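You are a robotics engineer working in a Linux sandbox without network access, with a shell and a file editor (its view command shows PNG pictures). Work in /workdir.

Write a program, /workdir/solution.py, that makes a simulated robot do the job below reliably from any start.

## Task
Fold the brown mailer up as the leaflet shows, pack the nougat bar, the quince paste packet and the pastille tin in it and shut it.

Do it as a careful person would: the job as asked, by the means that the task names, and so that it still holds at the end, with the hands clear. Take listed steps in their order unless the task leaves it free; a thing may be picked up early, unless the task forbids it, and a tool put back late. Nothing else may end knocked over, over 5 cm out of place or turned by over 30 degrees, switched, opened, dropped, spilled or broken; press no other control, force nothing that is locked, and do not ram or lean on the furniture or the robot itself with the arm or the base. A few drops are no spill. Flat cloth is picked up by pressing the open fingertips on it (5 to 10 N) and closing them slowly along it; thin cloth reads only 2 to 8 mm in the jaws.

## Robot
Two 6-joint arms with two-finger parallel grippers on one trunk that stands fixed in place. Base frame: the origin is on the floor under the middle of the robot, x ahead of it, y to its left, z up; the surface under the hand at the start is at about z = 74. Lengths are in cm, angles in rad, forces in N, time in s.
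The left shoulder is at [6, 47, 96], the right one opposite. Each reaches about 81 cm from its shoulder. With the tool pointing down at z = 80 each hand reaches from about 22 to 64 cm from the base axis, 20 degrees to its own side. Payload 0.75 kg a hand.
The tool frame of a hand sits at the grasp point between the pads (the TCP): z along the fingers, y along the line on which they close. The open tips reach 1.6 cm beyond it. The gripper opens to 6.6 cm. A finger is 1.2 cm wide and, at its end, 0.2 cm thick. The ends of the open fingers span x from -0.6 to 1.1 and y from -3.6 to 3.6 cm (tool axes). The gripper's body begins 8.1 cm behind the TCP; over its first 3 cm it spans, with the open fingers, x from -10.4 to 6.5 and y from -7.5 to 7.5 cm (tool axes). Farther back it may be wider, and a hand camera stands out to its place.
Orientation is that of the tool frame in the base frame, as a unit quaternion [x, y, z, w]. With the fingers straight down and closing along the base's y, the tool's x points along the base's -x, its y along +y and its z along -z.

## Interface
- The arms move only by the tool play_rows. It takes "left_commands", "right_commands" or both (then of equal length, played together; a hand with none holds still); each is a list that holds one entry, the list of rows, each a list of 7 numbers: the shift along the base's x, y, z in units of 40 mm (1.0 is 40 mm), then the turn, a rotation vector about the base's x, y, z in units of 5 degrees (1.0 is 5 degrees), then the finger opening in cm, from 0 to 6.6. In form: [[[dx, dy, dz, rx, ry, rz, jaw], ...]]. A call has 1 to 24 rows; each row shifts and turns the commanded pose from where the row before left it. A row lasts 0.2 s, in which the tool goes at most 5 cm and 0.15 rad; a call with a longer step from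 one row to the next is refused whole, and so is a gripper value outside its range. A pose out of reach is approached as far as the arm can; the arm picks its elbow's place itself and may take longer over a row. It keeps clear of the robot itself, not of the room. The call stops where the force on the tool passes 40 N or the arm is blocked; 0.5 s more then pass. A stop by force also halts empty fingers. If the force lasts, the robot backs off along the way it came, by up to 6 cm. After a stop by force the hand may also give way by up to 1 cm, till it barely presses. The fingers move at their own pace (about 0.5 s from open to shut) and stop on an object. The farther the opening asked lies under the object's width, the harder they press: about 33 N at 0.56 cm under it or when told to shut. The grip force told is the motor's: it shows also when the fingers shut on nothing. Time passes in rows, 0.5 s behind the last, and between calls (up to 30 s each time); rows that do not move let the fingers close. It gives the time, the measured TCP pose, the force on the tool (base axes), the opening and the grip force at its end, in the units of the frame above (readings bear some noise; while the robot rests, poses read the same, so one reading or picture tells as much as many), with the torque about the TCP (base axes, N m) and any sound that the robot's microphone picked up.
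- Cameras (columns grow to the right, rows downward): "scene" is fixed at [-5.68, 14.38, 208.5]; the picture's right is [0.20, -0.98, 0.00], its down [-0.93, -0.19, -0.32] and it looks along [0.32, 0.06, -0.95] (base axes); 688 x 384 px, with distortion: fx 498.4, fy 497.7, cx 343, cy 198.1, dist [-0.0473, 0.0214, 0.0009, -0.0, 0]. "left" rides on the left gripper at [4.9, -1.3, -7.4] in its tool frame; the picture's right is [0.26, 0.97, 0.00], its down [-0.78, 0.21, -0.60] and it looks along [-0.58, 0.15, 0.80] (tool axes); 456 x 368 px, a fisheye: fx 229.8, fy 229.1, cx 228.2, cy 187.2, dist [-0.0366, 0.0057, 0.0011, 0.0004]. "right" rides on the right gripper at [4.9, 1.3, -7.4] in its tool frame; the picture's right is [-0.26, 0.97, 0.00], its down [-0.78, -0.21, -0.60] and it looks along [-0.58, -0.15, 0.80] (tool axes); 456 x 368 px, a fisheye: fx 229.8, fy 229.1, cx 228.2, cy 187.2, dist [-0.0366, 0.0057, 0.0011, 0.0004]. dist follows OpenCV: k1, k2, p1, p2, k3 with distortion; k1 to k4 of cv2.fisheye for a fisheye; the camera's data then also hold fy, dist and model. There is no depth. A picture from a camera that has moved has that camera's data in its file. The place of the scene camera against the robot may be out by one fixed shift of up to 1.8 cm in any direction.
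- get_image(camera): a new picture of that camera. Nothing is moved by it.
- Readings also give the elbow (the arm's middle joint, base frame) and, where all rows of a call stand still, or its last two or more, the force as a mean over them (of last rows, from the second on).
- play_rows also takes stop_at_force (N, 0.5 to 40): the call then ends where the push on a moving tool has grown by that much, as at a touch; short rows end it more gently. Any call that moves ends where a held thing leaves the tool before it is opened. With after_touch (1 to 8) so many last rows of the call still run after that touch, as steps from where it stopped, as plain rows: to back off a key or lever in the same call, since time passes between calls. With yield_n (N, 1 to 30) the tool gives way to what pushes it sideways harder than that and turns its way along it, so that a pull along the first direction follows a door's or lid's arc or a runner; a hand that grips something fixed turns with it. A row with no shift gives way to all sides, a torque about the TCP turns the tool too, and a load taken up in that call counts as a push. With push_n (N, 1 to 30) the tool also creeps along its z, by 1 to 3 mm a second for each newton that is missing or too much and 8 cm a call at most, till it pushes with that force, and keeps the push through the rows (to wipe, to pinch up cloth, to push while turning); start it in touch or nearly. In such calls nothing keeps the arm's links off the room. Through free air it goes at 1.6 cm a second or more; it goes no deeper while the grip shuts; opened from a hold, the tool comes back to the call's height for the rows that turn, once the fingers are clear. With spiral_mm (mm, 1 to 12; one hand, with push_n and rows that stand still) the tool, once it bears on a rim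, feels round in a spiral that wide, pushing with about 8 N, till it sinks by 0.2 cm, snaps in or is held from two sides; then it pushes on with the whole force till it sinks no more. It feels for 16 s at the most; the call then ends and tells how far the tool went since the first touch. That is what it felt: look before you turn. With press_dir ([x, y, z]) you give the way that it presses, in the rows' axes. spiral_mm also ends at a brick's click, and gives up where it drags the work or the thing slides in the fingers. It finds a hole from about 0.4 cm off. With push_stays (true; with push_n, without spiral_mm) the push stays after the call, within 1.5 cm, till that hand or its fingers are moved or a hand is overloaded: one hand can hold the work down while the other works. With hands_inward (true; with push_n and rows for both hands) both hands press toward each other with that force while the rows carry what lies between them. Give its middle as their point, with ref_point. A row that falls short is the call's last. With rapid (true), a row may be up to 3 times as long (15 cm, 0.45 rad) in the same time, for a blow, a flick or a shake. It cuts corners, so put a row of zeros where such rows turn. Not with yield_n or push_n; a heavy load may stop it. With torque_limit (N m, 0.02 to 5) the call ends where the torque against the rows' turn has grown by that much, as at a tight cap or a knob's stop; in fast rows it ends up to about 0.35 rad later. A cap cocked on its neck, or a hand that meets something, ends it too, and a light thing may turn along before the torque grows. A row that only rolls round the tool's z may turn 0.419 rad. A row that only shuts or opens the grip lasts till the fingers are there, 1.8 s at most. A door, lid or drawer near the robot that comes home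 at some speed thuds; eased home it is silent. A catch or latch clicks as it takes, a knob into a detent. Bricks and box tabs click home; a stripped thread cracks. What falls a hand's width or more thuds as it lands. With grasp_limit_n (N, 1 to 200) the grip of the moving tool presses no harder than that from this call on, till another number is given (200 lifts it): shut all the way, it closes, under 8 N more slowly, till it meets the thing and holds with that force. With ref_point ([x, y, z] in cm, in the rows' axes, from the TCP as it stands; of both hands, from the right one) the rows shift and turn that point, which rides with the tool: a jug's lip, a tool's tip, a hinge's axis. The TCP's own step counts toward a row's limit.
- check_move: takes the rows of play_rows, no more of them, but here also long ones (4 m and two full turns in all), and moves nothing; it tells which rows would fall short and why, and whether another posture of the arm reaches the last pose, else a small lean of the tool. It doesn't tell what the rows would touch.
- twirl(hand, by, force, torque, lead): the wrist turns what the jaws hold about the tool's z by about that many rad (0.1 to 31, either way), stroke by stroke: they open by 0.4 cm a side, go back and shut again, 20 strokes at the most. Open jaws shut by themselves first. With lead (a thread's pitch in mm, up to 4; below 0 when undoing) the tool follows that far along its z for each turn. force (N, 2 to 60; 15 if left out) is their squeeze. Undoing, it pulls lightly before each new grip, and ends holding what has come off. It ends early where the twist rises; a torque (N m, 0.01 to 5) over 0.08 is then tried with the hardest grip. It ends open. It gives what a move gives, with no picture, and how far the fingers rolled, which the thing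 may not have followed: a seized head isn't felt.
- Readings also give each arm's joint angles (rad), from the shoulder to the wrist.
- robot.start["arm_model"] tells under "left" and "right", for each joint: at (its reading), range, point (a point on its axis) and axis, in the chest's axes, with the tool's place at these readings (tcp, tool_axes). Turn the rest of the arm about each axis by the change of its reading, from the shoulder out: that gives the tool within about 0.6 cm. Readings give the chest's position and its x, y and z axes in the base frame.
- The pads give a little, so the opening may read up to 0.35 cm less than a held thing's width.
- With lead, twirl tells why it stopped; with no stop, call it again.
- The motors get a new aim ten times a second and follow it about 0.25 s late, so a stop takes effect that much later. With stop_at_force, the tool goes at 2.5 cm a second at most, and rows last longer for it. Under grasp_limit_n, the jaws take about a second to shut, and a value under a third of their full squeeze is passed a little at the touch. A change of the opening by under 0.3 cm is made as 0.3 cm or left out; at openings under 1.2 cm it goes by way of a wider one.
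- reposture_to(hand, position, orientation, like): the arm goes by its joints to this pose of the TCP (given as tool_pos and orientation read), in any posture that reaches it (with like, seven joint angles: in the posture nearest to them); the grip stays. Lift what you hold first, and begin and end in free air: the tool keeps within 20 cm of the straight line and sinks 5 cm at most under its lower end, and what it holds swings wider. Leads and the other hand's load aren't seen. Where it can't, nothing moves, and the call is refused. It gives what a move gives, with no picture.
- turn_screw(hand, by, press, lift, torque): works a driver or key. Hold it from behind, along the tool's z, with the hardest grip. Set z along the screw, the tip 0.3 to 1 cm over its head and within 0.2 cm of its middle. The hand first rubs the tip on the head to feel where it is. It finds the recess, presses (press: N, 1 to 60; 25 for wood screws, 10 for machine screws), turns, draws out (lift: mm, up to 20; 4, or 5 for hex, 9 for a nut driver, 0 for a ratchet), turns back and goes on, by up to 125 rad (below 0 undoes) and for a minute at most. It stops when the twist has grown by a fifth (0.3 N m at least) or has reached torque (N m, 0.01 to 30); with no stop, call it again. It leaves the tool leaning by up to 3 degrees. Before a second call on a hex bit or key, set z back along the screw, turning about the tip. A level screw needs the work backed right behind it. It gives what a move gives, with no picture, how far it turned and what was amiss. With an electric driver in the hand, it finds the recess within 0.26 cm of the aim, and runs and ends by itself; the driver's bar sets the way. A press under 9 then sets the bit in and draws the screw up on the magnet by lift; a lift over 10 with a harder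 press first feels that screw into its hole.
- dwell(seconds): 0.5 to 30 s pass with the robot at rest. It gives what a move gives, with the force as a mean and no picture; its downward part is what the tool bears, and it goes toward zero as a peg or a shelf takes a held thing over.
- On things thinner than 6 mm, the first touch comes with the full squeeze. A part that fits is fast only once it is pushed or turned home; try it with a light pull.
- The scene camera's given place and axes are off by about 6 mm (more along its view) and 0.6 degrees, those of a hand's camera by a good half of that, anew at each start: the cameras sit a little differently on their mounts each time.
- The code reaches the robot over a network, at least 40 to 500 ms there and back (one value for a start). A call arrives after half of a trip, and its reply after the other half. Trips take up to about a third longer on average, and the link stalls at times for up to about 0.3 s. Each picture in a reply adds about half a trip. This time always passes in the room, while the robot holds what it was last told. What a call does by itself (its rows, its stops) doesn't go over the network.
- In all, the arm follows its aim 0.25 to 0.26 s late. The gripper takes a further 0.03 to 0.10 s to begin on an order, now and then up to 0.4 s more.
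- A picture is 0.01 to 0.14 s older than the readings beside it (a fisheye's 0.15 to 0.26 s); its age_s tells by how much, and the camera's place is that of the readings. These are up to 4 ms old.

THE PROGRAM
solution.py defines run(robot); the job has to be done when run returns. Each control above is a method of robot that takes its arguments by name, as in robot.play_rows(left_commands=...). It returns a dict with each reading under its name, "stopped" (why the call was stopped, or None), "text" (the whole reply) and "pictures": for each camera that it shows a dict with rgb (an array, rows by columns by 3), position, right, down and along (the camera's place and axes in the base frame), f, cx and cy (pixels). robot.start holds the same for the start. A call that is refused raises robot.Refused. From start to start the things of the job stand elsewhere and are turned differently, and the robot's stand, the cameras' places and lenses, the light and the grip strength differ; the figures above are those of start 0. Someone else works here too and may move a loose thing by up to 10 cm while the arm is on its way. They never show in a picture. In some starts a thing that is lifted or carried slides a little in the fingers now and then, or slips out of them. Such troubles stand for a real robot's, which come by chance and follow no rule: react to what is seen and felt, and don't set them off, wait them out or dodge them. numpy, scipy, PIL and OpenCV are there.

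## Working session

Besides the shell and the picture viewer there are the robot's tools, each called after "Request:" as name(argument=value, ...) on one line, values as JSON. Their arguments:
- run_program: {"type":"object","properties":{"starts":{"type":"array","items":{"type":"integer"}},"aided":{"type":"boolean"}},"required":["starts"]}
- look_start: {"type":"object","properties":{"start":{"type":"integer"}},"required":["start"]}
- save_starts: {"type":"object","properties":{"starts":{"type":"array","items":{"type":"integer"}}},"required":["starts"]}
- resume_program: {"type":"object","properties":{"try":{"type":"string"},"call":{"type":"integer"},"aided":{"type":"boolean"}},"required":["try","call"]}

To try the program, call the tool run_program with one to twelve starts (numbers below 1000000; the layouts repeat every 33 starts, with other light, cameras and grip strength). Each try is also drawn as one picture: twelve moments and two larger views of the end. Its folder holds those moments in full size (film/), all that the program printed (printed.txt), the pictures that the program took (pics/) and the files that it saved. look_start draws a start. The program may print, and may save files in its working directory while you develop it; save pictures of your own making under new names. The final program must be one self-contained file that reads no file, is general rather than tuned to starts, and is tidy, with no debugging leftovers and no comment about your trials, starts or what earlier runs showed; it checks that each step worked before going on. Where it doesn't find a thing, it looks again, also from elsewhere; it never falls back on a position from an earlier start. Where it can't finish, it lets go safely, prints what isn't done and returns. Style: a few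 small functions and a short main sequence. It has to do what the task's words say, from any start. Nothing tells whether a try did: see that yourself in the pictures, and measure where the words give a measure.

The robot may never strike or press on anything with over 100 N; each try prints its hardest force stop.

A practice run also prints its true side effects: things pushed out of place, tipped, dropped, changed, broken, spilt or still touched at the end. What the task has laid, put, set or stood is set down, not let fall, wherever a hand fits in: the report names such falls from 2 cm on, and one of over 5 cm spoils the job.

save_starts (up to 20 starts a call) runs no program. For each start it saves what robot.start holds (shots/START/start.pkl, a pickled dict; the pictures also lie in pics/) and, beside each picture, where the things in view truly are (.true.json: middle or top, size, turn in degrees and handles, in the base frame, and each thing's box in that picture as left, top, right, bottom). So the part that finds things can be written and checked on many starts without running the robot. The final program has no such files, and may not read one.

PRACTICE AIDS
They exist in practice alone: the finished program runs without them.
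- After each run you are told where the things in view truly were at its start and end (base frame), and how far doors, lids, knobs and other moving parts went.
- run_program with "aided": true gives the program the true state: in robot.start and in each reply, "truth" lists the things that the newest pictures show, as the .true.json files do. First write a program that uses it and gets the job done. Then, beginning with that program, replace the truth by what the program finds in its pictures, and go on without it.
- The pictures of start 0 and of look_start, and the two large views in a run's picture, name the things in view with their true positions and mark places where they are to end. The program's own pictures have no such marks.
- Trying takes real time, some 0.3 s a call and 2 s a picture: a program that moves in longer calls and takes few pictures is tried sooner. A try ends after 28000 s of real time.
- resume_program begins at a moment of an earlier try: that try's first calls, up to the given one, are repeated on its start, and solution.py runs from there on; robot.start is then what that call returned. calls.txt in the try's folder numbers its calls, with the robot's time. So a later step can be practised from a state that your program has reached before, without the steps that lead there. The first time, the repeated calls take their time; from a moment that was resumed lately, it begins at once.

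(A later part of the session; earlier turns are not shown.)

```bash
cd /workdir; for R in $(ls -d runs/* | tail -1); do echo $R; cut -c1-170 $R/log.txt; done
```

```text
runs/010_start24
press l p [0.  0.2 0.7] e [0.  0.2 0.3] F [-3. -2. 13.] box [27.8, 9.2, 74.1] -100 t0 
dragged l p [0.2 1.5 0.7] e [ 0.2 -0.1  0.3] F [-11. -10.   6.] box [35.4, 6.0, 74.1] -90 t0 
off l p [-0.4  1.7  3.6] e [-0.4  0.1 -0.8] F [-2. -1. -5.] box [35.4, 6.0, 74.2] -90 t0 
hold l p [-4.9 -1.1  0.8] e [0.3 0.3 0.8] F [-11.  -9.  15.] box [35.8, 5.8, 74.1] -90 t0 
(50, 0, 0, 1.2) z -0.33 Fz 13.0 u 22.82 Fu 22.0 end [21.8 -0.8  1.6] [0, 0, 0] shift [-0.6  0.7]
(50, 1.5, 0, 1.2) z -0.2 Fz 15.0 u 22.76 Fu 21.0 end [23.   0.4  1.5] [0, 5, 6] shift [-0.7  0.2]
(40, 0, 0, 1.2) z -0.12 Fz 16.0 u 22.84 Fu 16.0 end [22.2 -0.5  1.7] [0, 0, 0] shift [-0.9  0.2]
(40, 1.5, 0, 1.2) z 0.01 Fz 17.0 u 22.91 Fu 15.0 end [21.6 -0.1  1.9] [0, 0, 0] shift [-0.3  0.1]
(30, 0, 0, 1.2) z 0.03 Fz 18.0 u 22.95 Fu 21.0 end [22.7  0.6  1.5] [0, 7, 8] shift [0. 0.]
(30, 2, 0, 1.2) z 0.11 Fz 19.0 u 22.78 Fu 20.0 end [22.7  0.5  1.6] [0, 6, 6] shift [-0.1  0. ]
(20, 3, 0, 1.2) z 0.14 Fz 13.0 u 22.62 Fu 15.0 end [22.4  0.3  1.6] [0, 6, 6] shift [0. 0.]
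(50, 0, 35, 1.2) z 0.16 Fz 12.0 u 23.06 Fu 13.0 end [22.7  0.2  1.8] [0, 8, 8] shift [ 0.1 -0. ]
(50, 1.5, 35, 1.2) z -0.05 Fz 14.0 u 22.89 Fu 12.0 end [22.7  0.1  1.4] [0, 5, 6] shift [-0.1  0. ]
(50, 0, 0, 0.7) z -0.12 Fz 15.0 u 23.31 Fu 16.0 end [21.6 -0.1  1.9] [0, 0, 0] shift [0. 0.]
(50, 1.5, 0, 0.7) z -0.11 Fz 15.0 u 23.29 Fu 19.0 end [21.7 -0.1  1.9] [0, 1, 1] shift [0. 0.]
STOP stopped in row 3 (right hand): the force on the tool passed its limit at 40 N (the readings are from after the stop); the commanded pose is now the measured one
(57, 0, 0, 1.2) z 1.33 Fz 4.0 u 21.84 Fu 6.0 end [21.   0.2  2.6] [0, 1, 1] shift [ 0.1 -0. ]
after r p [23.4  0.3  3.8] e [-0.1  0.3 -0.9] F [-3.  8. -8.] box [36.8, 8.4, 74.2] -82 t0 Rt=1 Ri=1
(50, 0, 0, 1.2) z -0.1 Fz 13.0 u 22.82 Fu 12.0 end [20.4 -0.2  4.2] [0, 1, 1] shift [-1.7  0.1]
released r p [21.4  0.5  6.7] e [-0.1 -0.2 -0.4] F [-5.  9. -8.] box [36.7, 10.1, 74.2] -84 t0 
under r p [22.9  0.6  0.9] e [-0.  -0.1 -0.2] F [ 4. -8.  5.] box [36.7, 10.1, 74.2] -84 t0 
fold 75 box [36.7, 10.1, 74.2] -84 t0  -> box [36.7, 10.1, 74.2] -84 t0 
fold 90 box [36.7, 10.1, 74.2] -84 t0  -> box [36.7, 10.1, 74.2] -84 t0 
fold 110 box [36.7, 10.1, 74.2] -84 t0  -> box [36.7, 10.1, 74.2] -84 t0 
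fold 130 box [36.7, 10.1, 74.2] -84 t0  -> box [36.7, 10.1, 74.2] -84 t0 
fold 150 box [36.7, 10.1, 74.2] -84 t0  -> box [36.7, 10.1, 74.2] -84 t0 
fold 175 box [36.7, 10.1, 74.2] -84 t0  -> box [36.7, 10.1, 74.2] -84 t0 
time 175.6
```

```bash
cd /workdir && ls && cat motion.py && cat dev.py
```

```text
cam.py
dev.py
exp.py
fitfric.py
kin.py
lib0.py
mont.py
motion.py
pics
pnp.py
runs
shots
solution.py
start0
tmp
import numpy as np
import cv2
from scipy.optimize import least_squares
from scipy.spatial.transform import Rotation as Rot

X, Y, Z = np.eye(3)
HANDS = ('left', 'right')
JOINTS = [0, 1, 3, 4, 5, 6]                 # the readings list one joint that is fixed
TIP = np.array([0.25, 0.0, 1.6])            # middle of the fingers' ends, in tool axes
SLACK = np.array([0.003, 0.016, 0.008, 0.002, 0.005, 0.002])   # lag of each joint by friction, rad


class Failed(Exception):
    pass


def unit(v):
    return np.asarray(v, float) / np.linalg.norm(v)


def turn(axis, deg):
    return Rot.from_rotvec(unit(axis) * np.radians(deg)).as_matrix()


def frame(z, y):
    z = unit(z)
    y = unit(y - z * np.dot(y, z))
    return np.column_stack([np.cross(y, z), y, z])


def rotvec(R):
    return Rot.from_matrix(R).as_rotvec()


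class Arm:
    """Kinematics of one arm, and what it was last told."""

    def __init__(self, start, hand):
        model, chest = start['arm_model'][hand], np.array(start['chest position'])
        self.q0 = np.array(model['at'])[JOINTS]
        self.range = np.array(model['range'])[JOINTS]
        self.points = np.array(model['point'])[JOINTS] + chest
        self.axes = np.array([unit(model['axis'][j]) for j in JOINTS])
        self.cross = [np.cross(np.eye(3), a) for a in self.axes]
        self.R0 = Rot.from_matrix(np.array(model['tool_axes']).T).as_matrix()
        self.tip0 = np.array(model['tcp']) + chest + self.R0 @ TIP
        self.hand = hand
        self.zero = np.zeros(6)             # true joint angles less their readings
        self.sag = np.zeros(6)              # command less reading, apart from friction
        self.way = np.zeros(6)              # the way each joint last turned
        self.read(start)
        self.told = self.q.copy()
        self.aim = self.pose()
        self.jaw = min(6.6, self.opening)

    def read(self, reply):
        R = Rot.from_quat(reply[self.hand + '_orientation']).as_matrix()
        q = np.array(reply[self.hand + '_joint angles'])[JOINTS]
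        self.q = self.ik(reply[self.hand + '_tool_pos'] + R @ TIP, R, q)[0] if abs(q[4]) > 0.3 else q
        self.opening = reply[self.hand + '_opening']
        self.force = np.array(reply[self.hand + '_force'])

    def fk(self, q):
        R, t, points, axes = np.eye(3), np.zeros(3), [], []
        for a, K, p, d in zip(self.axes, self.cross, self.points, q - self.q0):
            points.append(R @ p + t)
            axes.append(R @ a)
            step = np.eye(3) + np.sin(d) * K + (1 - np.cos(d)) * K @ K
            t, R = t + R @ (p - step @ p), R @ step
        tip, axes = R @ self.tip0 + t, np.array(axes)
        return tip, R @ self.R0, np.vstack([np.cross(axes, tip - np.array(points)).T, axes.T])

    def ik(self, tip, R, q):
        for _ in range(60):
            p, S, J = self.fk(q)
            miss = np.r_[tip - p, 20 * rotvec(R @ S.T)]
            if np.abs(miss).max() < 2e-3:
                break
            J[3:] *= 20
            d = np.linalg.solve(J.T @ J + 0.05 * np.eye(6), J.T @ miss)
            q = q + d * min(1, 0.3 / np.abs(d).max())
        return q, np.abs(miss).max()

    def pose(self):
        return self.fk(self.q + self.zero)[:2]

    def commands(self, poses):
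        """Joint commands that lead the soft, rubbing joints through these true poses."""
        q, mark, out = self.q + self.zero, self.q + self.zero, []
        for tip, R, _ in poses:
            q, miss = self.ik(tip, R, q)
            if miss > 0.3 or np.any(q - self.zero < self.range[:, 0]) or np.any(q - self.zero > self.range[:, 1]):
                raise Failed(f'the {self.hand} hand cannot reach {np.round(tip)}')
            moved = np.abs(q - mark) > 0.003
            self.way = np.where(moved, np.sign(q - mark), self.way)
            mark = np.where(moved, q, mark)
            out.append((q - self.zero + self.sag + SLACK * self.way, self.way))
        return out


def spread(paths, step, angle):
    """Cut the hands' paths of (tip, R, jaw) into common steps."""
    n = max(map(len, paths.values()))
    paths = {h: p + [p[-1]] * (n - len(p)) for h, p in paths.items()}
    out = {h: [] for h in paths}
    for k in range(1, n):
        legs = {h: (p[k][0] - p[k - 1][0], rotvec(p[k][1] @ p[k - 1][1].T)) for h, p in paths.items()}
        m = int(max(max(np.linalg.norm(d) / step, np.linalg.norm(w) / angle) for d, w in legs.values()) + 0.999) or 1
        for h, (d, w) in legs.items():
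            tip, R, _ = paths[h][k - 1]
            out[h] += [(tip + d * i / m, Rot.from_rotvec(w * i / m).as_matrix() @ R, paths[h][k][2]) for i in range(1, m + 1)]
    return out


class Body:
    """Both arms, moved by the true poses of their fingertips."""

    def __init__(self, robot):
        self.robot = robot
        self.arm = {h: Arm(robot.start, h) for h in HANDS}
        self.heard = ''

    def note(self, reply):
        for arm in self.arm.values():
            arm.read(reply)
        self.heard += reply['text']

    def move(self, paths, step=2.5, angle=0.11, rest=0, free=False):
        """Take each hand through its waypoints (tip, R, jaw); None or a missing item stays as it was."""
        full = {}
        for h, path in paths.items():
            full[h] = [(*self.arm[h].aim, self.arm[h].jaw)]
            for point in path:
                point = tuple(point) + (None,) * (3 - len(point))
                full[h].append(tuple(a if b is None else b for a, b in zip(full[h][-1], point)))
        poses = {h: p + p[-1:] * rest for h, p in spread(full, step, angle).items()}
        plan = {h: self.arm[h].commands(p) for h, p in poses.items()}
        before = {h: self.arm[h].q for h in paths}
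        rows = {h: self.rows(self.arm[h], plan[h], poses[h]) for h in paths}
        for k in range(0, len(next(iter(rows.values()))), 24):
            reply = self.robot.play_rows(**{h + '_commands': [r[k:k + 24]] for h, r in rows.items()})
            self.note(reply)
            if reply['stopped'] or 'out of reach' in reply['text']:
                for h in paths:
                    arm = self.arm[h]
                    arm.told, arm.aim, arm.way = arm.q.copy(), arm.pose(), np.zeros(6)
                print('STOP', reply['stopped'] or [v for k, v in reply.items() if 'reach' in k])
                return False
        for h in paths:
            arm = self.arm[h]
            arm.told, arm.aim, arm.jaw = plan[h][-1][0], poses[h][-1][:2], poses[h][-1][2]
            if free:
                lag = arm.told - arm.q
                sliding = (arm.q - before[h]) * arm.way > 0.002
                arm.sag = np.where(sliding, lag - SLACK * arm.way, np.clip(arm.sag, lag - SLACK, lag + SLACK))
        return True

    @staticmethod
    def rows(arm, plan, poses):
        rows, (p0, R0, _) = [], arm.fk(arm.told)
        for (q, _), (_, _, jaw) in zip(plan, poses):
            p, R, _ = arm.fk(q)
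            shift, spin = (p - R @ TIP) - (p0 - R0 @ TIP), rotvec(R @ R0.T)
            cut = min(1, 4.9 / (np.linalg.norm(shift) + 1e-9), 0.148 / (np.linalg.norm(spin) + 1e-9))
            rows.append([float(v) for v in (*shift * cut / 4, *np.degrees(spin) * cut / 5, jaw)])
            R1 = Rot.from_rotvec(spin * cut).as_matrix() @ R0
            p0, R0 = p0 - R0 @ TIP + shift * cut + R1 @ TIP, R1
        return rows
import builtins, pickle
np.set_printoptions(suppress=True,precision=2,linewidth=200)
LOG=open('log.txt','w')
def print(*a): builtins.print(*a,file=LOG,flush=True)
SHORT={'front wall':'F','back wall':'B','lid':'lid','tuck flap':'tuck'}
for s_,S_ in (('left','L'),('right','R')):
    for a_,b_ in (('outer wall','o'),('wall top','t'),('inner wall','i'),('front ear','fe'),('back ear','be'),('lid wing','w')): SHORT[s_+' '+a_]=S_+b_
class Dev(Body):
    def __init__(s,robot):
        super().__init__(robot); s.truth={}; s.fresh=set(); s.take(robot.start); s.t=0
    def take(s,rep):
        s.fresh=set()
        for t in rep.get('truth',[]) or []: s.truth[t['name']]=t; s.fresh.add(t['name'])
        return rep
    def note(s,rep):
        super().note(rep); s.take(rep); s.t=rep['time_s']
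        x=[l for l in rep['text'].split('\n') if not l.startswith(('left_','right_','chest','time_s','left joints','right joints','stopped','stops so far','left hand out','right hand out'))]
        if x: print('TEXT',x)
    def img(s,c): return s.take(s.robot.get_image(camera=c))['pictures'][c]
    def box(s):
        m=s.truth['brown mailer']; return np.array([*m['centre'][:2],74.0]),turn(Z,m['yaw'])
    def W(s,u,v,z):
        c,B=s.box(); return c+B@[u,v,z]
    def ang(s): return {SHORT[n[13:]]:t['now'] for n,t in s.truth.items() if 'now' in t}
    def state(s):
        m=s.truth.get('brown mailer',{})
        return f"box {m.get('centre')} {m.get('yaw'):.0f} t{m.get('tilt'):.0f} "+' '.join(f"{SHORT[n[13:]]}={t['now']:.0f}{'' if n in s.fresh else '?'}" for n,t in s.truth.items() if 'now' in t and abs(t['now'])>1)
    def show(s,tag,h,st=True):
        c,B=s.box(); a=s.arm[h]; p,R=a.pose()
        print(tag,h[0],'p',(B.T@(p-c)).round(1),'e',(B.T@(p-a.aim[0])).round(1),'F',(B.T@a.force).round(),s.state() if st else '')
    def go(s,h,*path,**kw): return s.move({h:list(path)},**kw)
    def touch(s,h,extra=0.0):
        a=s.arm[h]
        for k in range(14):
            z=a.pose()[0][2]; s.go(h,(a.aim[0]-Z*0.25,))
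            if a.pose()[0][2]-a.aim[0][2]>0.15 and z-a.pose()[0][2]<0.08 and k: break
        p=a.pose()[0]
        s.go(h,(np.r_[a.aim[0][:2],p[2]-extra],))
        return p
```

```bash
cd /workdir && cat exp.py && cat pnp.py && cat cam.py && ls runs shots/0 shots/0/pics
```

```text
def arc(u0,z0,r,a0,a1,n):
    return [(u0+r*np.cos(a),z0+r*np.sin(a)) for a in np.radians(np.linspace(a0,a1,n))]
def scoop(b,h,hinge,L,v,tilt,jaw,az,pre,top,names):
    c,B=b.box(); U=B[:,0]; W=lambda u,v,z:c+B@[u,v,z]
    D=turn(Z,az)@-U
    RR=frame(D*np.tan(np.radians(tilt))-Z,D); off=RR[:,1]*(jaw/2+0.1)*np.sign(RR[2,1])
    u=hinge+L; gap=0.9+0.6*abs(np.sin(np.radians(az)))
    b.go(h,(W(u+gap,v,3)+off,RR,jaw),rest=1,free=True); b.go(h,(W(u+gap,v,1)+off,),step=1,free=True)
    b.go(h,(W(u+gap,v,-0.5)+off,),step=0.5); p=B.T@(b.arm[h].pose()[0]-off-c); z=p[2]; f0=B.T@b.arm[h].force
    g=gap-0.9
    b.go(h,(W(u+g-pre,v,z-0.1)+off,),step=0.5); p1=B.T@(b.arm[h].pose()[0]-off-c); f=B.T@b.arm[h].force
    b.go(h,*[(W(uu+g,v,zz)+off,) for uu,zz in arc(hinge,z,L-pre,0,top,8)[1:]],step=0.4)
    A=b.ang(); p2=B.T@(b.arm[h].pose()[0]-off-b.box()[0])
    print((tilt,jaw,az,pre),'z',z.round(2),'Fz',f0[2].round(),'u',p1[0].round(2),'Fu',f[0].round(),'end',p2.round(1),[round(A[n]) for n in names],'shift',(B.T@(b.box()[0]-c))[:2].round(1))
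    a=np.radians(top); b.go(h,(b.arm[h].aim[0]+(U*np.cos(a)+Z*np.sin(a))*(pre+1.5),),step=0.6)
    return W
def run(robot):
    b=Dev(robot); c,B=b.box(); U,V=B[:,0],B[:,1]; first=abs(c[1]-8.9)<0.05
    b.go('right',([37,-20,90],frame(-Z,Y),0),free=True)
    b.go('left',(b.W(0,0,10),frame(-Z,-U),6.6),free=True); b.img('scene')
    b.go('left',(b.W(0,0,1.2),),free=True,rest=1); p=b.touch('left',0.3); b.show('press','left')
    a=b.arm['left']; dy=-90-b.truth['brown mailer']['yaw']
    b.go('left',(a.aim[0]+np.r_[np.array([37,6])-c[:2],0],turn(Z,dy)@a.aim[1]),step=0.8,angle=0.04); b.show('dragged','left')
    b.go('left',(a.aim[0]+Z*4,),step=1); b.show('off','left')
    c,B=b.box(); U,V=B[:,0],B[:,1]
    b.go('left',(b.W(-5,-1,12),frame(U*0.25-Z,-U),0),free=True)
    b.img('scene')
    b.go('left',(b.W(-5,-1,1),),free=True,rest=1); b.touch('left',0.8); b.show('hold','left')
    h='right'
    T=[(50,0,0,1.2),(50,1.5,0,1.2),(40,0,0,1.2),(40,1.5,0,1.2),(30,0,0,1.2),(30,2,0,1.2),(20,3,0,1.2),(50,0,35,1.2),(50,1.5,35,1.2),(50,0,0,0.7),(50,1.5,0,0.7),(57,0,0,1.2)]
    for t in T:
        try: scoop(b,h,16.5,6.42,0,*t,25,['Ro','Rt','Ri'])
        except Failed as e: print(t,e)
    b.show('after',h)
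    W=scoop(b,h,16.5,6.42,0,50,0,0,1.2,65,['Ro','Rt','Ri']); b.show('released',h); b.img(h)
    b.go(h,(W(24.5,0,4),),(W(24,0,1),),(W(21.3,0,1.1),),step=0.8); b.show('under',h)
    a0=15
    for a in (75,90,110,130,150,175):
        b.go(h,*[(W(u,0,z),None,0) for u,z in arc(16.5,0.3,4.8,a0,a,6)],step=0.8); s=b.state()
        a0=max(a-75,15)
        b.go(h,*[(W(u,0,z),) for u,z in arc(16.5,0.3,4.8,a,a0,6)],step=0.8); print('fold',a,s[-30:],'->',b.state()[-30:])
    b.img(h)
    print('time',b.t)
import sys,pickle,numpy as np,cv2
from cam import *
from scipy.spatial.transform import Rotation as Rot
from scipy.optimize import least_squares
from scipy.ndimage import map_coordinates
np.set_printoptions(suppress=True,precision=2,linewidth=200)
HALF=[(1,-12.1),(9,-12.1),(11.5,-11.7),(14.4,-10.2),(14.4,-5.9),(15.84,-5.7),(16.5,-5.4),(22.92,-5.2),(22.92,5.2),(16.5,5.4),(15.84,5.7),(14.4,5.9),(14.4,10.2),(11.5,11.7),(8.6,12.2),(11,13.5),(13,15.6),(14,17.3),(14,20.6),(8.25,22.6),(7.9,23.1),(7.7,28),(6.5,29.1),(0,29.1)]
OUT=np.array(HALF+[(-u,v) for u,v in HALF[-2::-1]],float)
def samples(step=0.5):
    P=[];N=[]
    for a,b in zip(OUT,OUT[1:]):
        L=np.linalg.norm(b-a); t=(b-a)/L
        for s in np.arange(0.3,L-0.2,step): P.append(a+t*s); N.append((t[1],-t[0]))
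    return np.array(P),np.array(N)
def moved(c,x):
    R=Rot.from_rotvec(x[3:]).as_matrix(); d=dict(c); d['position']=np.array(c['position'])+x[:3]
    for k in('right','down','along'): d[k]=R@np.array(c[k])
    return d
def chroma(rgb):
    f=cv2.GaussianBlur(rgb.astype(np.float32),(0,0),0.7); return (f[...,0]-f[...,2])/(f.sum(-1)+15),f.mean(-1)
def fit(c,ctr,yaw,draw=None):
    P,N=samples(); B=Rot.from_euler('z',yaw,degrees=True).as_matrix()
    P3=np.c_[P,0*P[:,0]+.27]@B.T+[ctr[0],ctr[1],74]; N3=np.c_[N,0*N[:,0]]@B.T
    ch,lum=chroma(c['rgb']); x=np.zeros(6); H,W=ch.shape
    for rad in [30,24,16,10,6,4,3]:
        cc=moved(c,x); Pz=P3.copy(); Pz[((cc['position']-P3)*N3).sum(1)>0,2]=74.0
        uv=project(cc,Pz); T3=np.cross([0,0,1],N3); t=project(cc,Pz+T3*.05)-uv; n=np.c_[t[:,1],-t[:,0]]; n/=np.linalg.norm(n,axis=1)[:,None]
        n*=np.sign(((project(cc,Pz+N3*.05)-uv)*n).sum(1))[:,None]
        s=np.arange(-rad-3,rad+3.1,.5); G=uv[:,None]+n[:,None]*s[None,:,None]
        pr=map_coordinates(ch,[G[...,1],G[...,0]],order=1,cval=np.nan); lu=map_coordinates(lum,[G[...,1],G[...,0]],order=1,cval=0)
        g=np.nan_to_num(pr[:,3:-9]-pr[:,9:-3]); g[(lu[:,12:]<0.62*lu[:,:-12])|(lu[:,:-12]<30)|~(pr[:,:-12]<0.33)|~(pr[:,:-12]>0.1)|~(pr[:,12:]<0.1)]=0
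        k=g.argmax(1); ok=g.max(1)>0.05; tg=uv+n*s[6:-6][k][:,None]
        if ok.sum()<20: return None
        r=least_squares(lambda x:np.r_[((project(moved(c,x),Pz[ok])-tg[ok])*n[ok]).sum(1),x[:3]*.3,x[3:]*3],x,loss='cauchy',f_scale=max(.7,rad/5)); x=r.x
    if draw is not None:
        im=cv2.resize(c['rgb'][:,:,::-1],None,fx=2,fy=2)
        for p,o in zip(project(moved(c,x),Pz),ok): cv2.circle(im,tuple((p*2+.5).round().astype(int).clip(-9999,9999).tolist()),1,(0,255,0) if o else (0,0,255),-1)
        draw.append(im)
    return x,ok.sum(),np.median(np.abs(r.fun))
if __name__=='__main__':
    D=pickle.load(open(sys.argv[1]+'/data.pkl','rb')); dr=[]; acc=[]
    U,V=np.meshgrid(np.arange(-25,25,.04),np.arange(31,-14,-.04))
    for hh in ('left','right'):
      for d in D:
        if d['tag']!='pic' or d['pic'][0]!=hh: continue
        h,c=d['pic']; f=fit(c,d['box']['centre'],-79.3,dr)
        if f is None: print('none'); continue
        x,n,res=f; R=Rot.from_quat(d['rep'][h+'_orientation']).as_matrix(); tip=np.array(d['rep'][h+'_tool_pos'])+R@[.25,0,1.6]
        e=x[:3]+c['position']+Rot.from_rotvec(x[3:]).apply(tip-c['position'])-tip
        print(h,n,round(res,2),'tip',tip.round(),'dtip',e,'drot',np.degrees(x[3:]).round(1),'tool',(R.T@np.degrees(x[3:])).round(1),R.T@e)
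    cv2.imwrite('tmp/a.png',np.vstack([np.hstack(dr[1:3]),np.hstack(dr[15:17])]))
import numpy as np, cv2, json, pickle
def project(c,P):
    d=np.asarray(P,float)-np.asarray(c['position'])
    x,y,z=d@np.asarray(c['right']),d@np.asarray(c['down']),d@np.asarray(c['along'])
    k=c['dist']
    if c['model']=='fisheye':
        r=np.hypot(x,y)+1e-9; t=np.arctan2(r,z); s=t*(1+k[0]*t**2+k[1]*t**4+k[2]*t**6+k[3]*t**8)/r
        a,b=x*s,y*s
    else:
        z=np.maximum(z,1e-3); x,y=x/z,y/z; r2=x*x+y*y; s=1+k[0]*r2+k[1]*r2**2+k[4]*r2**3
        a=x*s+2*k[2]*x*y+k[3]*(r2+2*x*x); b=y*s+k[2]*(r2+2*y*y)+2*k[3]*x*y
    return np.stack([a*c['f']+c['cx'],b*c['fy']+c['cy']],-1)
def load(f):
    c=json.load(open(f[:-4]+'.json')); c['rgb']=cv2.imread(f)[:,:,::-1]; return c
def truth(i):
    T={}
    for c in ['scene','left','right']:
        for t in json.load(open(f'shots/{i}/pics/000_{c}.true.json'))['things']: T[t['name']]=t
    return T
def warp(c,P):
    uv=project(c,P).astype(np.float32)
    return cv2.remap(np.ascontiguousarray(c['rgb']),uv[...,0],uv[...,1],cv2.INTER_CUBIC)
runs:
003_start0
004_start0
005_start0
006_start0
007_start0
008_start0
008_start3
009_start24
010_start24

shots/0:
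pics
start.pkl

shots/0/pics:
000_left.json
000_left.png
000_left.true.json
000_right.json
000_right.png
000_right.true.json
000_scene.json
000_scene.png
000_scene.true.json
```

View /workdir/start0/pics/000_scene.png

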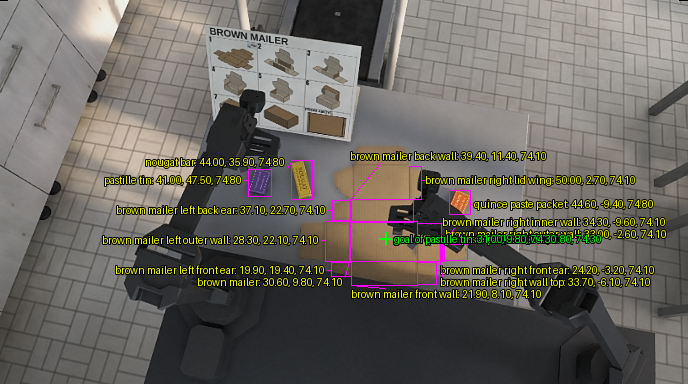

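```bash
cd /workdir && ls start0/pics runs/010_start24 runs/010_start24/* && cat runs/010_start24/log.txt && cat shots/0/pics/000_scene.true.json | head -c 5000
```

```text
runs/010_start24/calls.txt
runs/010_start24/film.png
runs/010_start24/log.txt
runs/010_start24/printed.txt
runs/010_start24/solution.py

runs/010_start24:
calls.txt
film
film.png
log.txt
pics
printed.txt
solution.py

runs/010_start24/film:
00_0s.png
01_14s.png
02_24s.png
03_42s.png
04_55s.png
05_72s.png
06_84s.png
07_102s.png
08_114s.png
09_136s.png
10_152s.png
11_176s.png

runs/010_start24/pics:
000_left.json
000_left.png
000_right.json
000_right.png
000_scene.json
000_scene.png
004_scene.json
004_scene.png
014_scene.json
014_scene.png
116_right.json
116_right.png
134_right.json
134_right.png

start0/pics:
000_left.json
000_left.png
000_right.json
000_right.png
000_scene.json
000_scene.png
press l p [0.  0.2 0.7] e [0.  0.2 0.3] F [-3. -2. 13.] box [27.8, 9.2, 74.1] -100 t0 
dragged l p [0.2 1.5 0.7] e [ 0.2 -0.1  0.3] F [-11. -10.   6.] box [35.4, 6.0, 74.1] -90 t0 
off l p [-0.4  1.7  3.6] e [-0.4  0.1 -0.8] F [-2. -1. -5.] box [35.4, 6.0, 74.2] -90 t0 
hold l p [-4.9 -1.1  0.8] e [0.3 0.3 0.8] F [-11.  -9.  15.] box [35.8, 5.8, 74.1] -90 t0 
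(50, 0, 0, 1.2) z -0.33 Fz 13.0 u 22.82 Fu 22.0 end [21.8 -0.8  1.6] [0, 0, 0] shift [-0.6  0.7]
(50, 1.5, 0, 1.2) z -0.2 Fz 15.0 u 22.76 Fu 21.0 end [23.   0.4  1.5] [0, 5, 6] shift [-0.7  0.2]
(40, 0, 0, 1.2) z -0.12 Fz 16.0 u 22.84 Fu 16.0 end [22.2 -0.5  1.7] [0, 0, 0] shift [-0.9  0.2]
(40, 1.5, 0, 1.2) z 0.01 Fz 17.0 u 22.91 Fu 15.0 end [21.6 -0.1  1.9] [0, 0, 0] shift [-0.3  0.1]
(30, 0, 0, 1.2) z 0.03 Fz 18.0 u 22.95 Fu 21.0 end [22.7  0.6  1.5] [0, 7, 8] shift [0. 0.]
(30, 2, 0, 1.2) z 0.11 Fz 19.0 u 22.78 Fu 20.0 end [22.7  0.5  1.6] [0, 6, 6] shift [-0.1  0. ]
(20, 3, 0, 1.2) z 0.14 Fz 13.0 u 22.62 Fu 15.0 end [22.4  0.3  1.6] [0, 6, 6] shift [0. 0.]
(50, 0, 35, 1.2) z 0.16 Fz 12.0 u 23.06 Fu 13.0 end [22.7  0.2  1.8] [0, 8, 8] shift [ 0.1 -0. ]
(50, 1.5, 35, 1.2) z -0.05 Fz 14.0 u 22.89 Fu 12.0 end [22.7  0.1  1.4] [0, 5, 6] shift [-0.1  0. ]
(50, 0, 0, 0.7) z -0.12 Fz 15.0 u 23.31 Fu 16.0 end [21.6 -0.1  1.9] [0, 0, 0] shift [0. 0.]
(50, 1.5, 0, 0.7) z -0.11 Fz 15.0 u 23.29 Fu 19.0 end [21.7 -0.1  1.9] [0, 1, 1] shift [0. 0.]
STOP stopped in row 3 (right hand): the force on the tool passed its limit at 40 N (the readings are from after the stop); the commanded pose is now the measured one
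(57, 0, 0, 1.2) z 1.33 Fz 4.0 u 21.84 Fu 6.0 end [21.   0.2  2.6] [0, 1, 1] shift [ 0.1 -0. ]
after r p [23.4  0.3  3.8] e [-0.1  0.3 -0.9] F [-3.  8. -8.] box [36.8, 8.4, 74.2] -82 t0 Rt=1 Ri=1
(50, 0, 0, 1.2) z -0.1 Fz 13.0 u 22.82 Fu 12.0 end [20.4 -0.2  4.2] [0, 1, 1] shift [-1.7  0.1]
released r p [21.4  0.5  6.7] e [-0.1 -0.2 -0.4] F [-5.  9. -8.] box [36.7, 10.1, 74.2] -84 t0 
under r p [22.9  0.6  0.9] e [-0.  -0.1 -0.2] F [ 4. -8.  5.] box [36.7, 10.1, 74.2] -84 t0 
fold 75 box [36.7, 10.1, 74.2] -84 t0  -> box [36.7, 10.1, 74.2] -84 t0 
fold 90 box [36.7, 10.1, 74.2] -84 t0  -> box [36.7, 10.1, 74.2] -84 t0 
fold 110 box [36.7, 10.1, 74.2] -84 t0  -> box [36.7, 10.1, 74.2] -84 t0 
fold 130 box [36.7, 10.1, 74.2] -84 t0  -> box [36.7, 10.1, 74.2] -84 t0 
fold 150 box [36.7, 10.1, 74.2] -84 t0  -> box [36.7, 10.1, 74.2] -84 t0 
fold 175 box [36.7, 10.1, 74.2] -84 t0  -> box [36.7, 10.1, 74.2] -84 t0 
time 175.6
{"time_s": 0.0, "things": [{"name": "brown mailer", "centre": [30.6, 9.8, 74.1], "size": [18.6, 11.3, 0.3], "yaw": -79.0, "tilt": 0, "foot_top_z": [74.0, 74.3], "box": [349, 221, 417, 261]}, {"name": "nougat bar", "centre": [44.0, 35.9, 74.8], "size": [11.0, 3.6, 1.6], "yaw": -155.0, "tilt": 0, "foot_top_z": [74.0, 75.6], "box": [291, 160, 312, 199]}, {"name": "brown mailer inside", "top": [31.0, 9.8, 74.3], "size": [14.2, 8.6], "yaw": -79.0}, {"name": "quince paste packet", "centre": [44.6, -9.4, 74.8], "size": [8.5, 4.5, 1.6], "yaw": -15.0, "tilt": 0, "foot_top_z": [74.0, 75.6], "box": [449, 190, 470, 214]}, {"name": "pastille tin", "centre": [41.0, 47.5, 74.8], "size": [7.2, 4.8, 1.6], "yaw": -3.0, "tilt": 0, "foot_top_z": [74.0, 75.6], "box": [248, 169, 271, 196]}, {"name": "brown mailer right outer wall", "centre": [33.0, -2.6, 74.1], "moves": "turns",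 "axis": [-0.98, -0.19, 0.0], "pivot": [32.4, 0.6, 74.1], "now": -0.0, "shut_open": [90.0, 0.0], "box": [417, 223, 441, 261]}, {"name": "brown mailer right front ear", "centre": [24.2, -3.2, 74.1], "handles": [[24.9, -5.0, 74.1]], "moves": "turns", "axis": [-0.98, -0.19, 0.0], "pivot": [23.5, -0.7, 74.1], "now": -0.0, "shut_open": [90.0, 0.0], "box": [417, 262, 436, 284]}, {"name": "brown mailer front wall", "centre": [21.9, 8.1, 74.1], "moves": "turns", "axis": [-0.19, 0.98, 0.0], "pivot": [25.1, 8.7, 74.1], "now": 0.0, "shut_open": [90.0, 0.0], "box": [351, 261, 417, 285]}, {"name": "brown mailer right wall top", "centre": [33.7, -6.1, 74.1], "moves": "turns", "axis": [-0.98, -0.19, 0.0], "pivot": [33.6, -5.8, 74.1], "now": 0.0, "shut_open": [90.0, 0.0], "box": [440, 243, 444, 261]}, {"name": "brown mailer right back ear", "centre": [41.4, 0.1, 74.1], "handles": [[41.4, -1.9, 74.1]], "moves": "turns", "axis": [-0.98, -0.19, 0.0], "pivot": [41.1, 2.6, 74.1], "now": 0.0, "shut_open": [90.0, 0.0]}, {"name": "brown mailer right inner wall", "centre": [34.3, -9.6, 74.1], "handles": [[34.8, -12.0, 74.1]], "moves": "turns", "axis": [-0.98, -0.19, 0.0], "pivot": [33.7, -6.4, 74.1], "now": 0.0, "shut_open": [90.0, 0.0], "box": [442, 244, 467, 260]}, {"name": "brown mailer back wall", "centre": [39.4, 11.4, 74.1], "moves": "turns", "axis": [0.19, -0.98, 0.0], "pivot": [36.2, 10.8, 74.1], "now": -0.0, "shut_open": [90.0, 0.0], "box": [350, 199, 413, 222]}, {"name": "brown mailer left front ear", "centre": [19.9, 19.4, 74.1], "handles": [[19.9, 21.4, 74.1]], "moves": "turns", "axis": [0.98, 0.19, 0.0], "pivot": [20.2, 16.9, 74.1], "now": -0.0, "shut_open": [90.0, 0.0], "box": [331, 262, 351, 276]}, {"name": "brown mailer left outer wall", "centre": [28.3, 22.1, 74.1], "moves": "turns",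 "axis": [0.98, 0.19, 0.0], "pivot": [28.9, 18.9, 74.1], "now": -0.0, "shut_open": [90.0, 0.0], "box": [325, 221, 350, 261]}, {"name": "brown mailer right lid wing", "centre": [50.0, 2.7, 74.1], "handles": [[51.5, 0.5, 74.1]], "moves": "turns", "axis": [-0.98, -0.19, 0.0], "pivot": [49.4, 5.0, 74.1], "now": 0.0, "shut_open": [90.0, 0.0], "box": [409, 166, 421, 199]}, {"name": "brown mailer left back ear", "centre": [37.1, 22.7, 74.1], "handles": [[36.4, 24.5, 74.1]], "moves": "turns", "axis": [0.98, 0.19, 0.0], "pivot": [37.8, 20.3, 74.1], "now": 0.0, "shut_open": [90.0, 0.0], "box": [332, 200, 351, 220]}]}
```

```bash
cd /workdir && ls tmp pics | head -80; ls runs/00*/pics | head -80
```

```text
pics:

tmp:
a.png
b.png
m0.png
m1.png
m2.png
m3.png
runs/003_start0/pics:
000_left.json
000_left.png
000_right.json
000_right.png
000_scene.json
000_scene.png
002_scene.json
002_scene.png
003_left.json
003_left.png
005_left.json
005_left.png
009_left.json
009_left.png
011_left.json
011_left.png
013_left.json
013_left.png
016_right.json
016_right.png

runs/004_start0/pics:
000_left.json
000_left.png
000_right.json
000_right.png
000_scene.json
000_scene.png
004_scene.json
004_scene.png
014_left.json
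014_left.png
015_right.json
015_right.png
026_right.json
026_right.png
035_right.json
035_right.png
046_right.json
046_right.png
047_scene.json
047_scene.png

runs/005_start0/pics:
000_left.json
000_left.png
000_right.json
000_right.png
000_scene.json
000_scene.png
004_scene.json
004_scene.png
013_right.json
013_right.png
023_right.json
023_right.png
032_right.json
032_right.png

runs/006_start0/pics:
000_left.json
000_left.png
000_right.json
000_right.png
000_scene.json
000_scene.png
006_left.json
006_left.png
007_right.json
007_right.png
014_left.json
014_left.png
015_right.json
015_right.png
022_left.json
022_left.png
023_right.json
023_right.png
030_left.json
```

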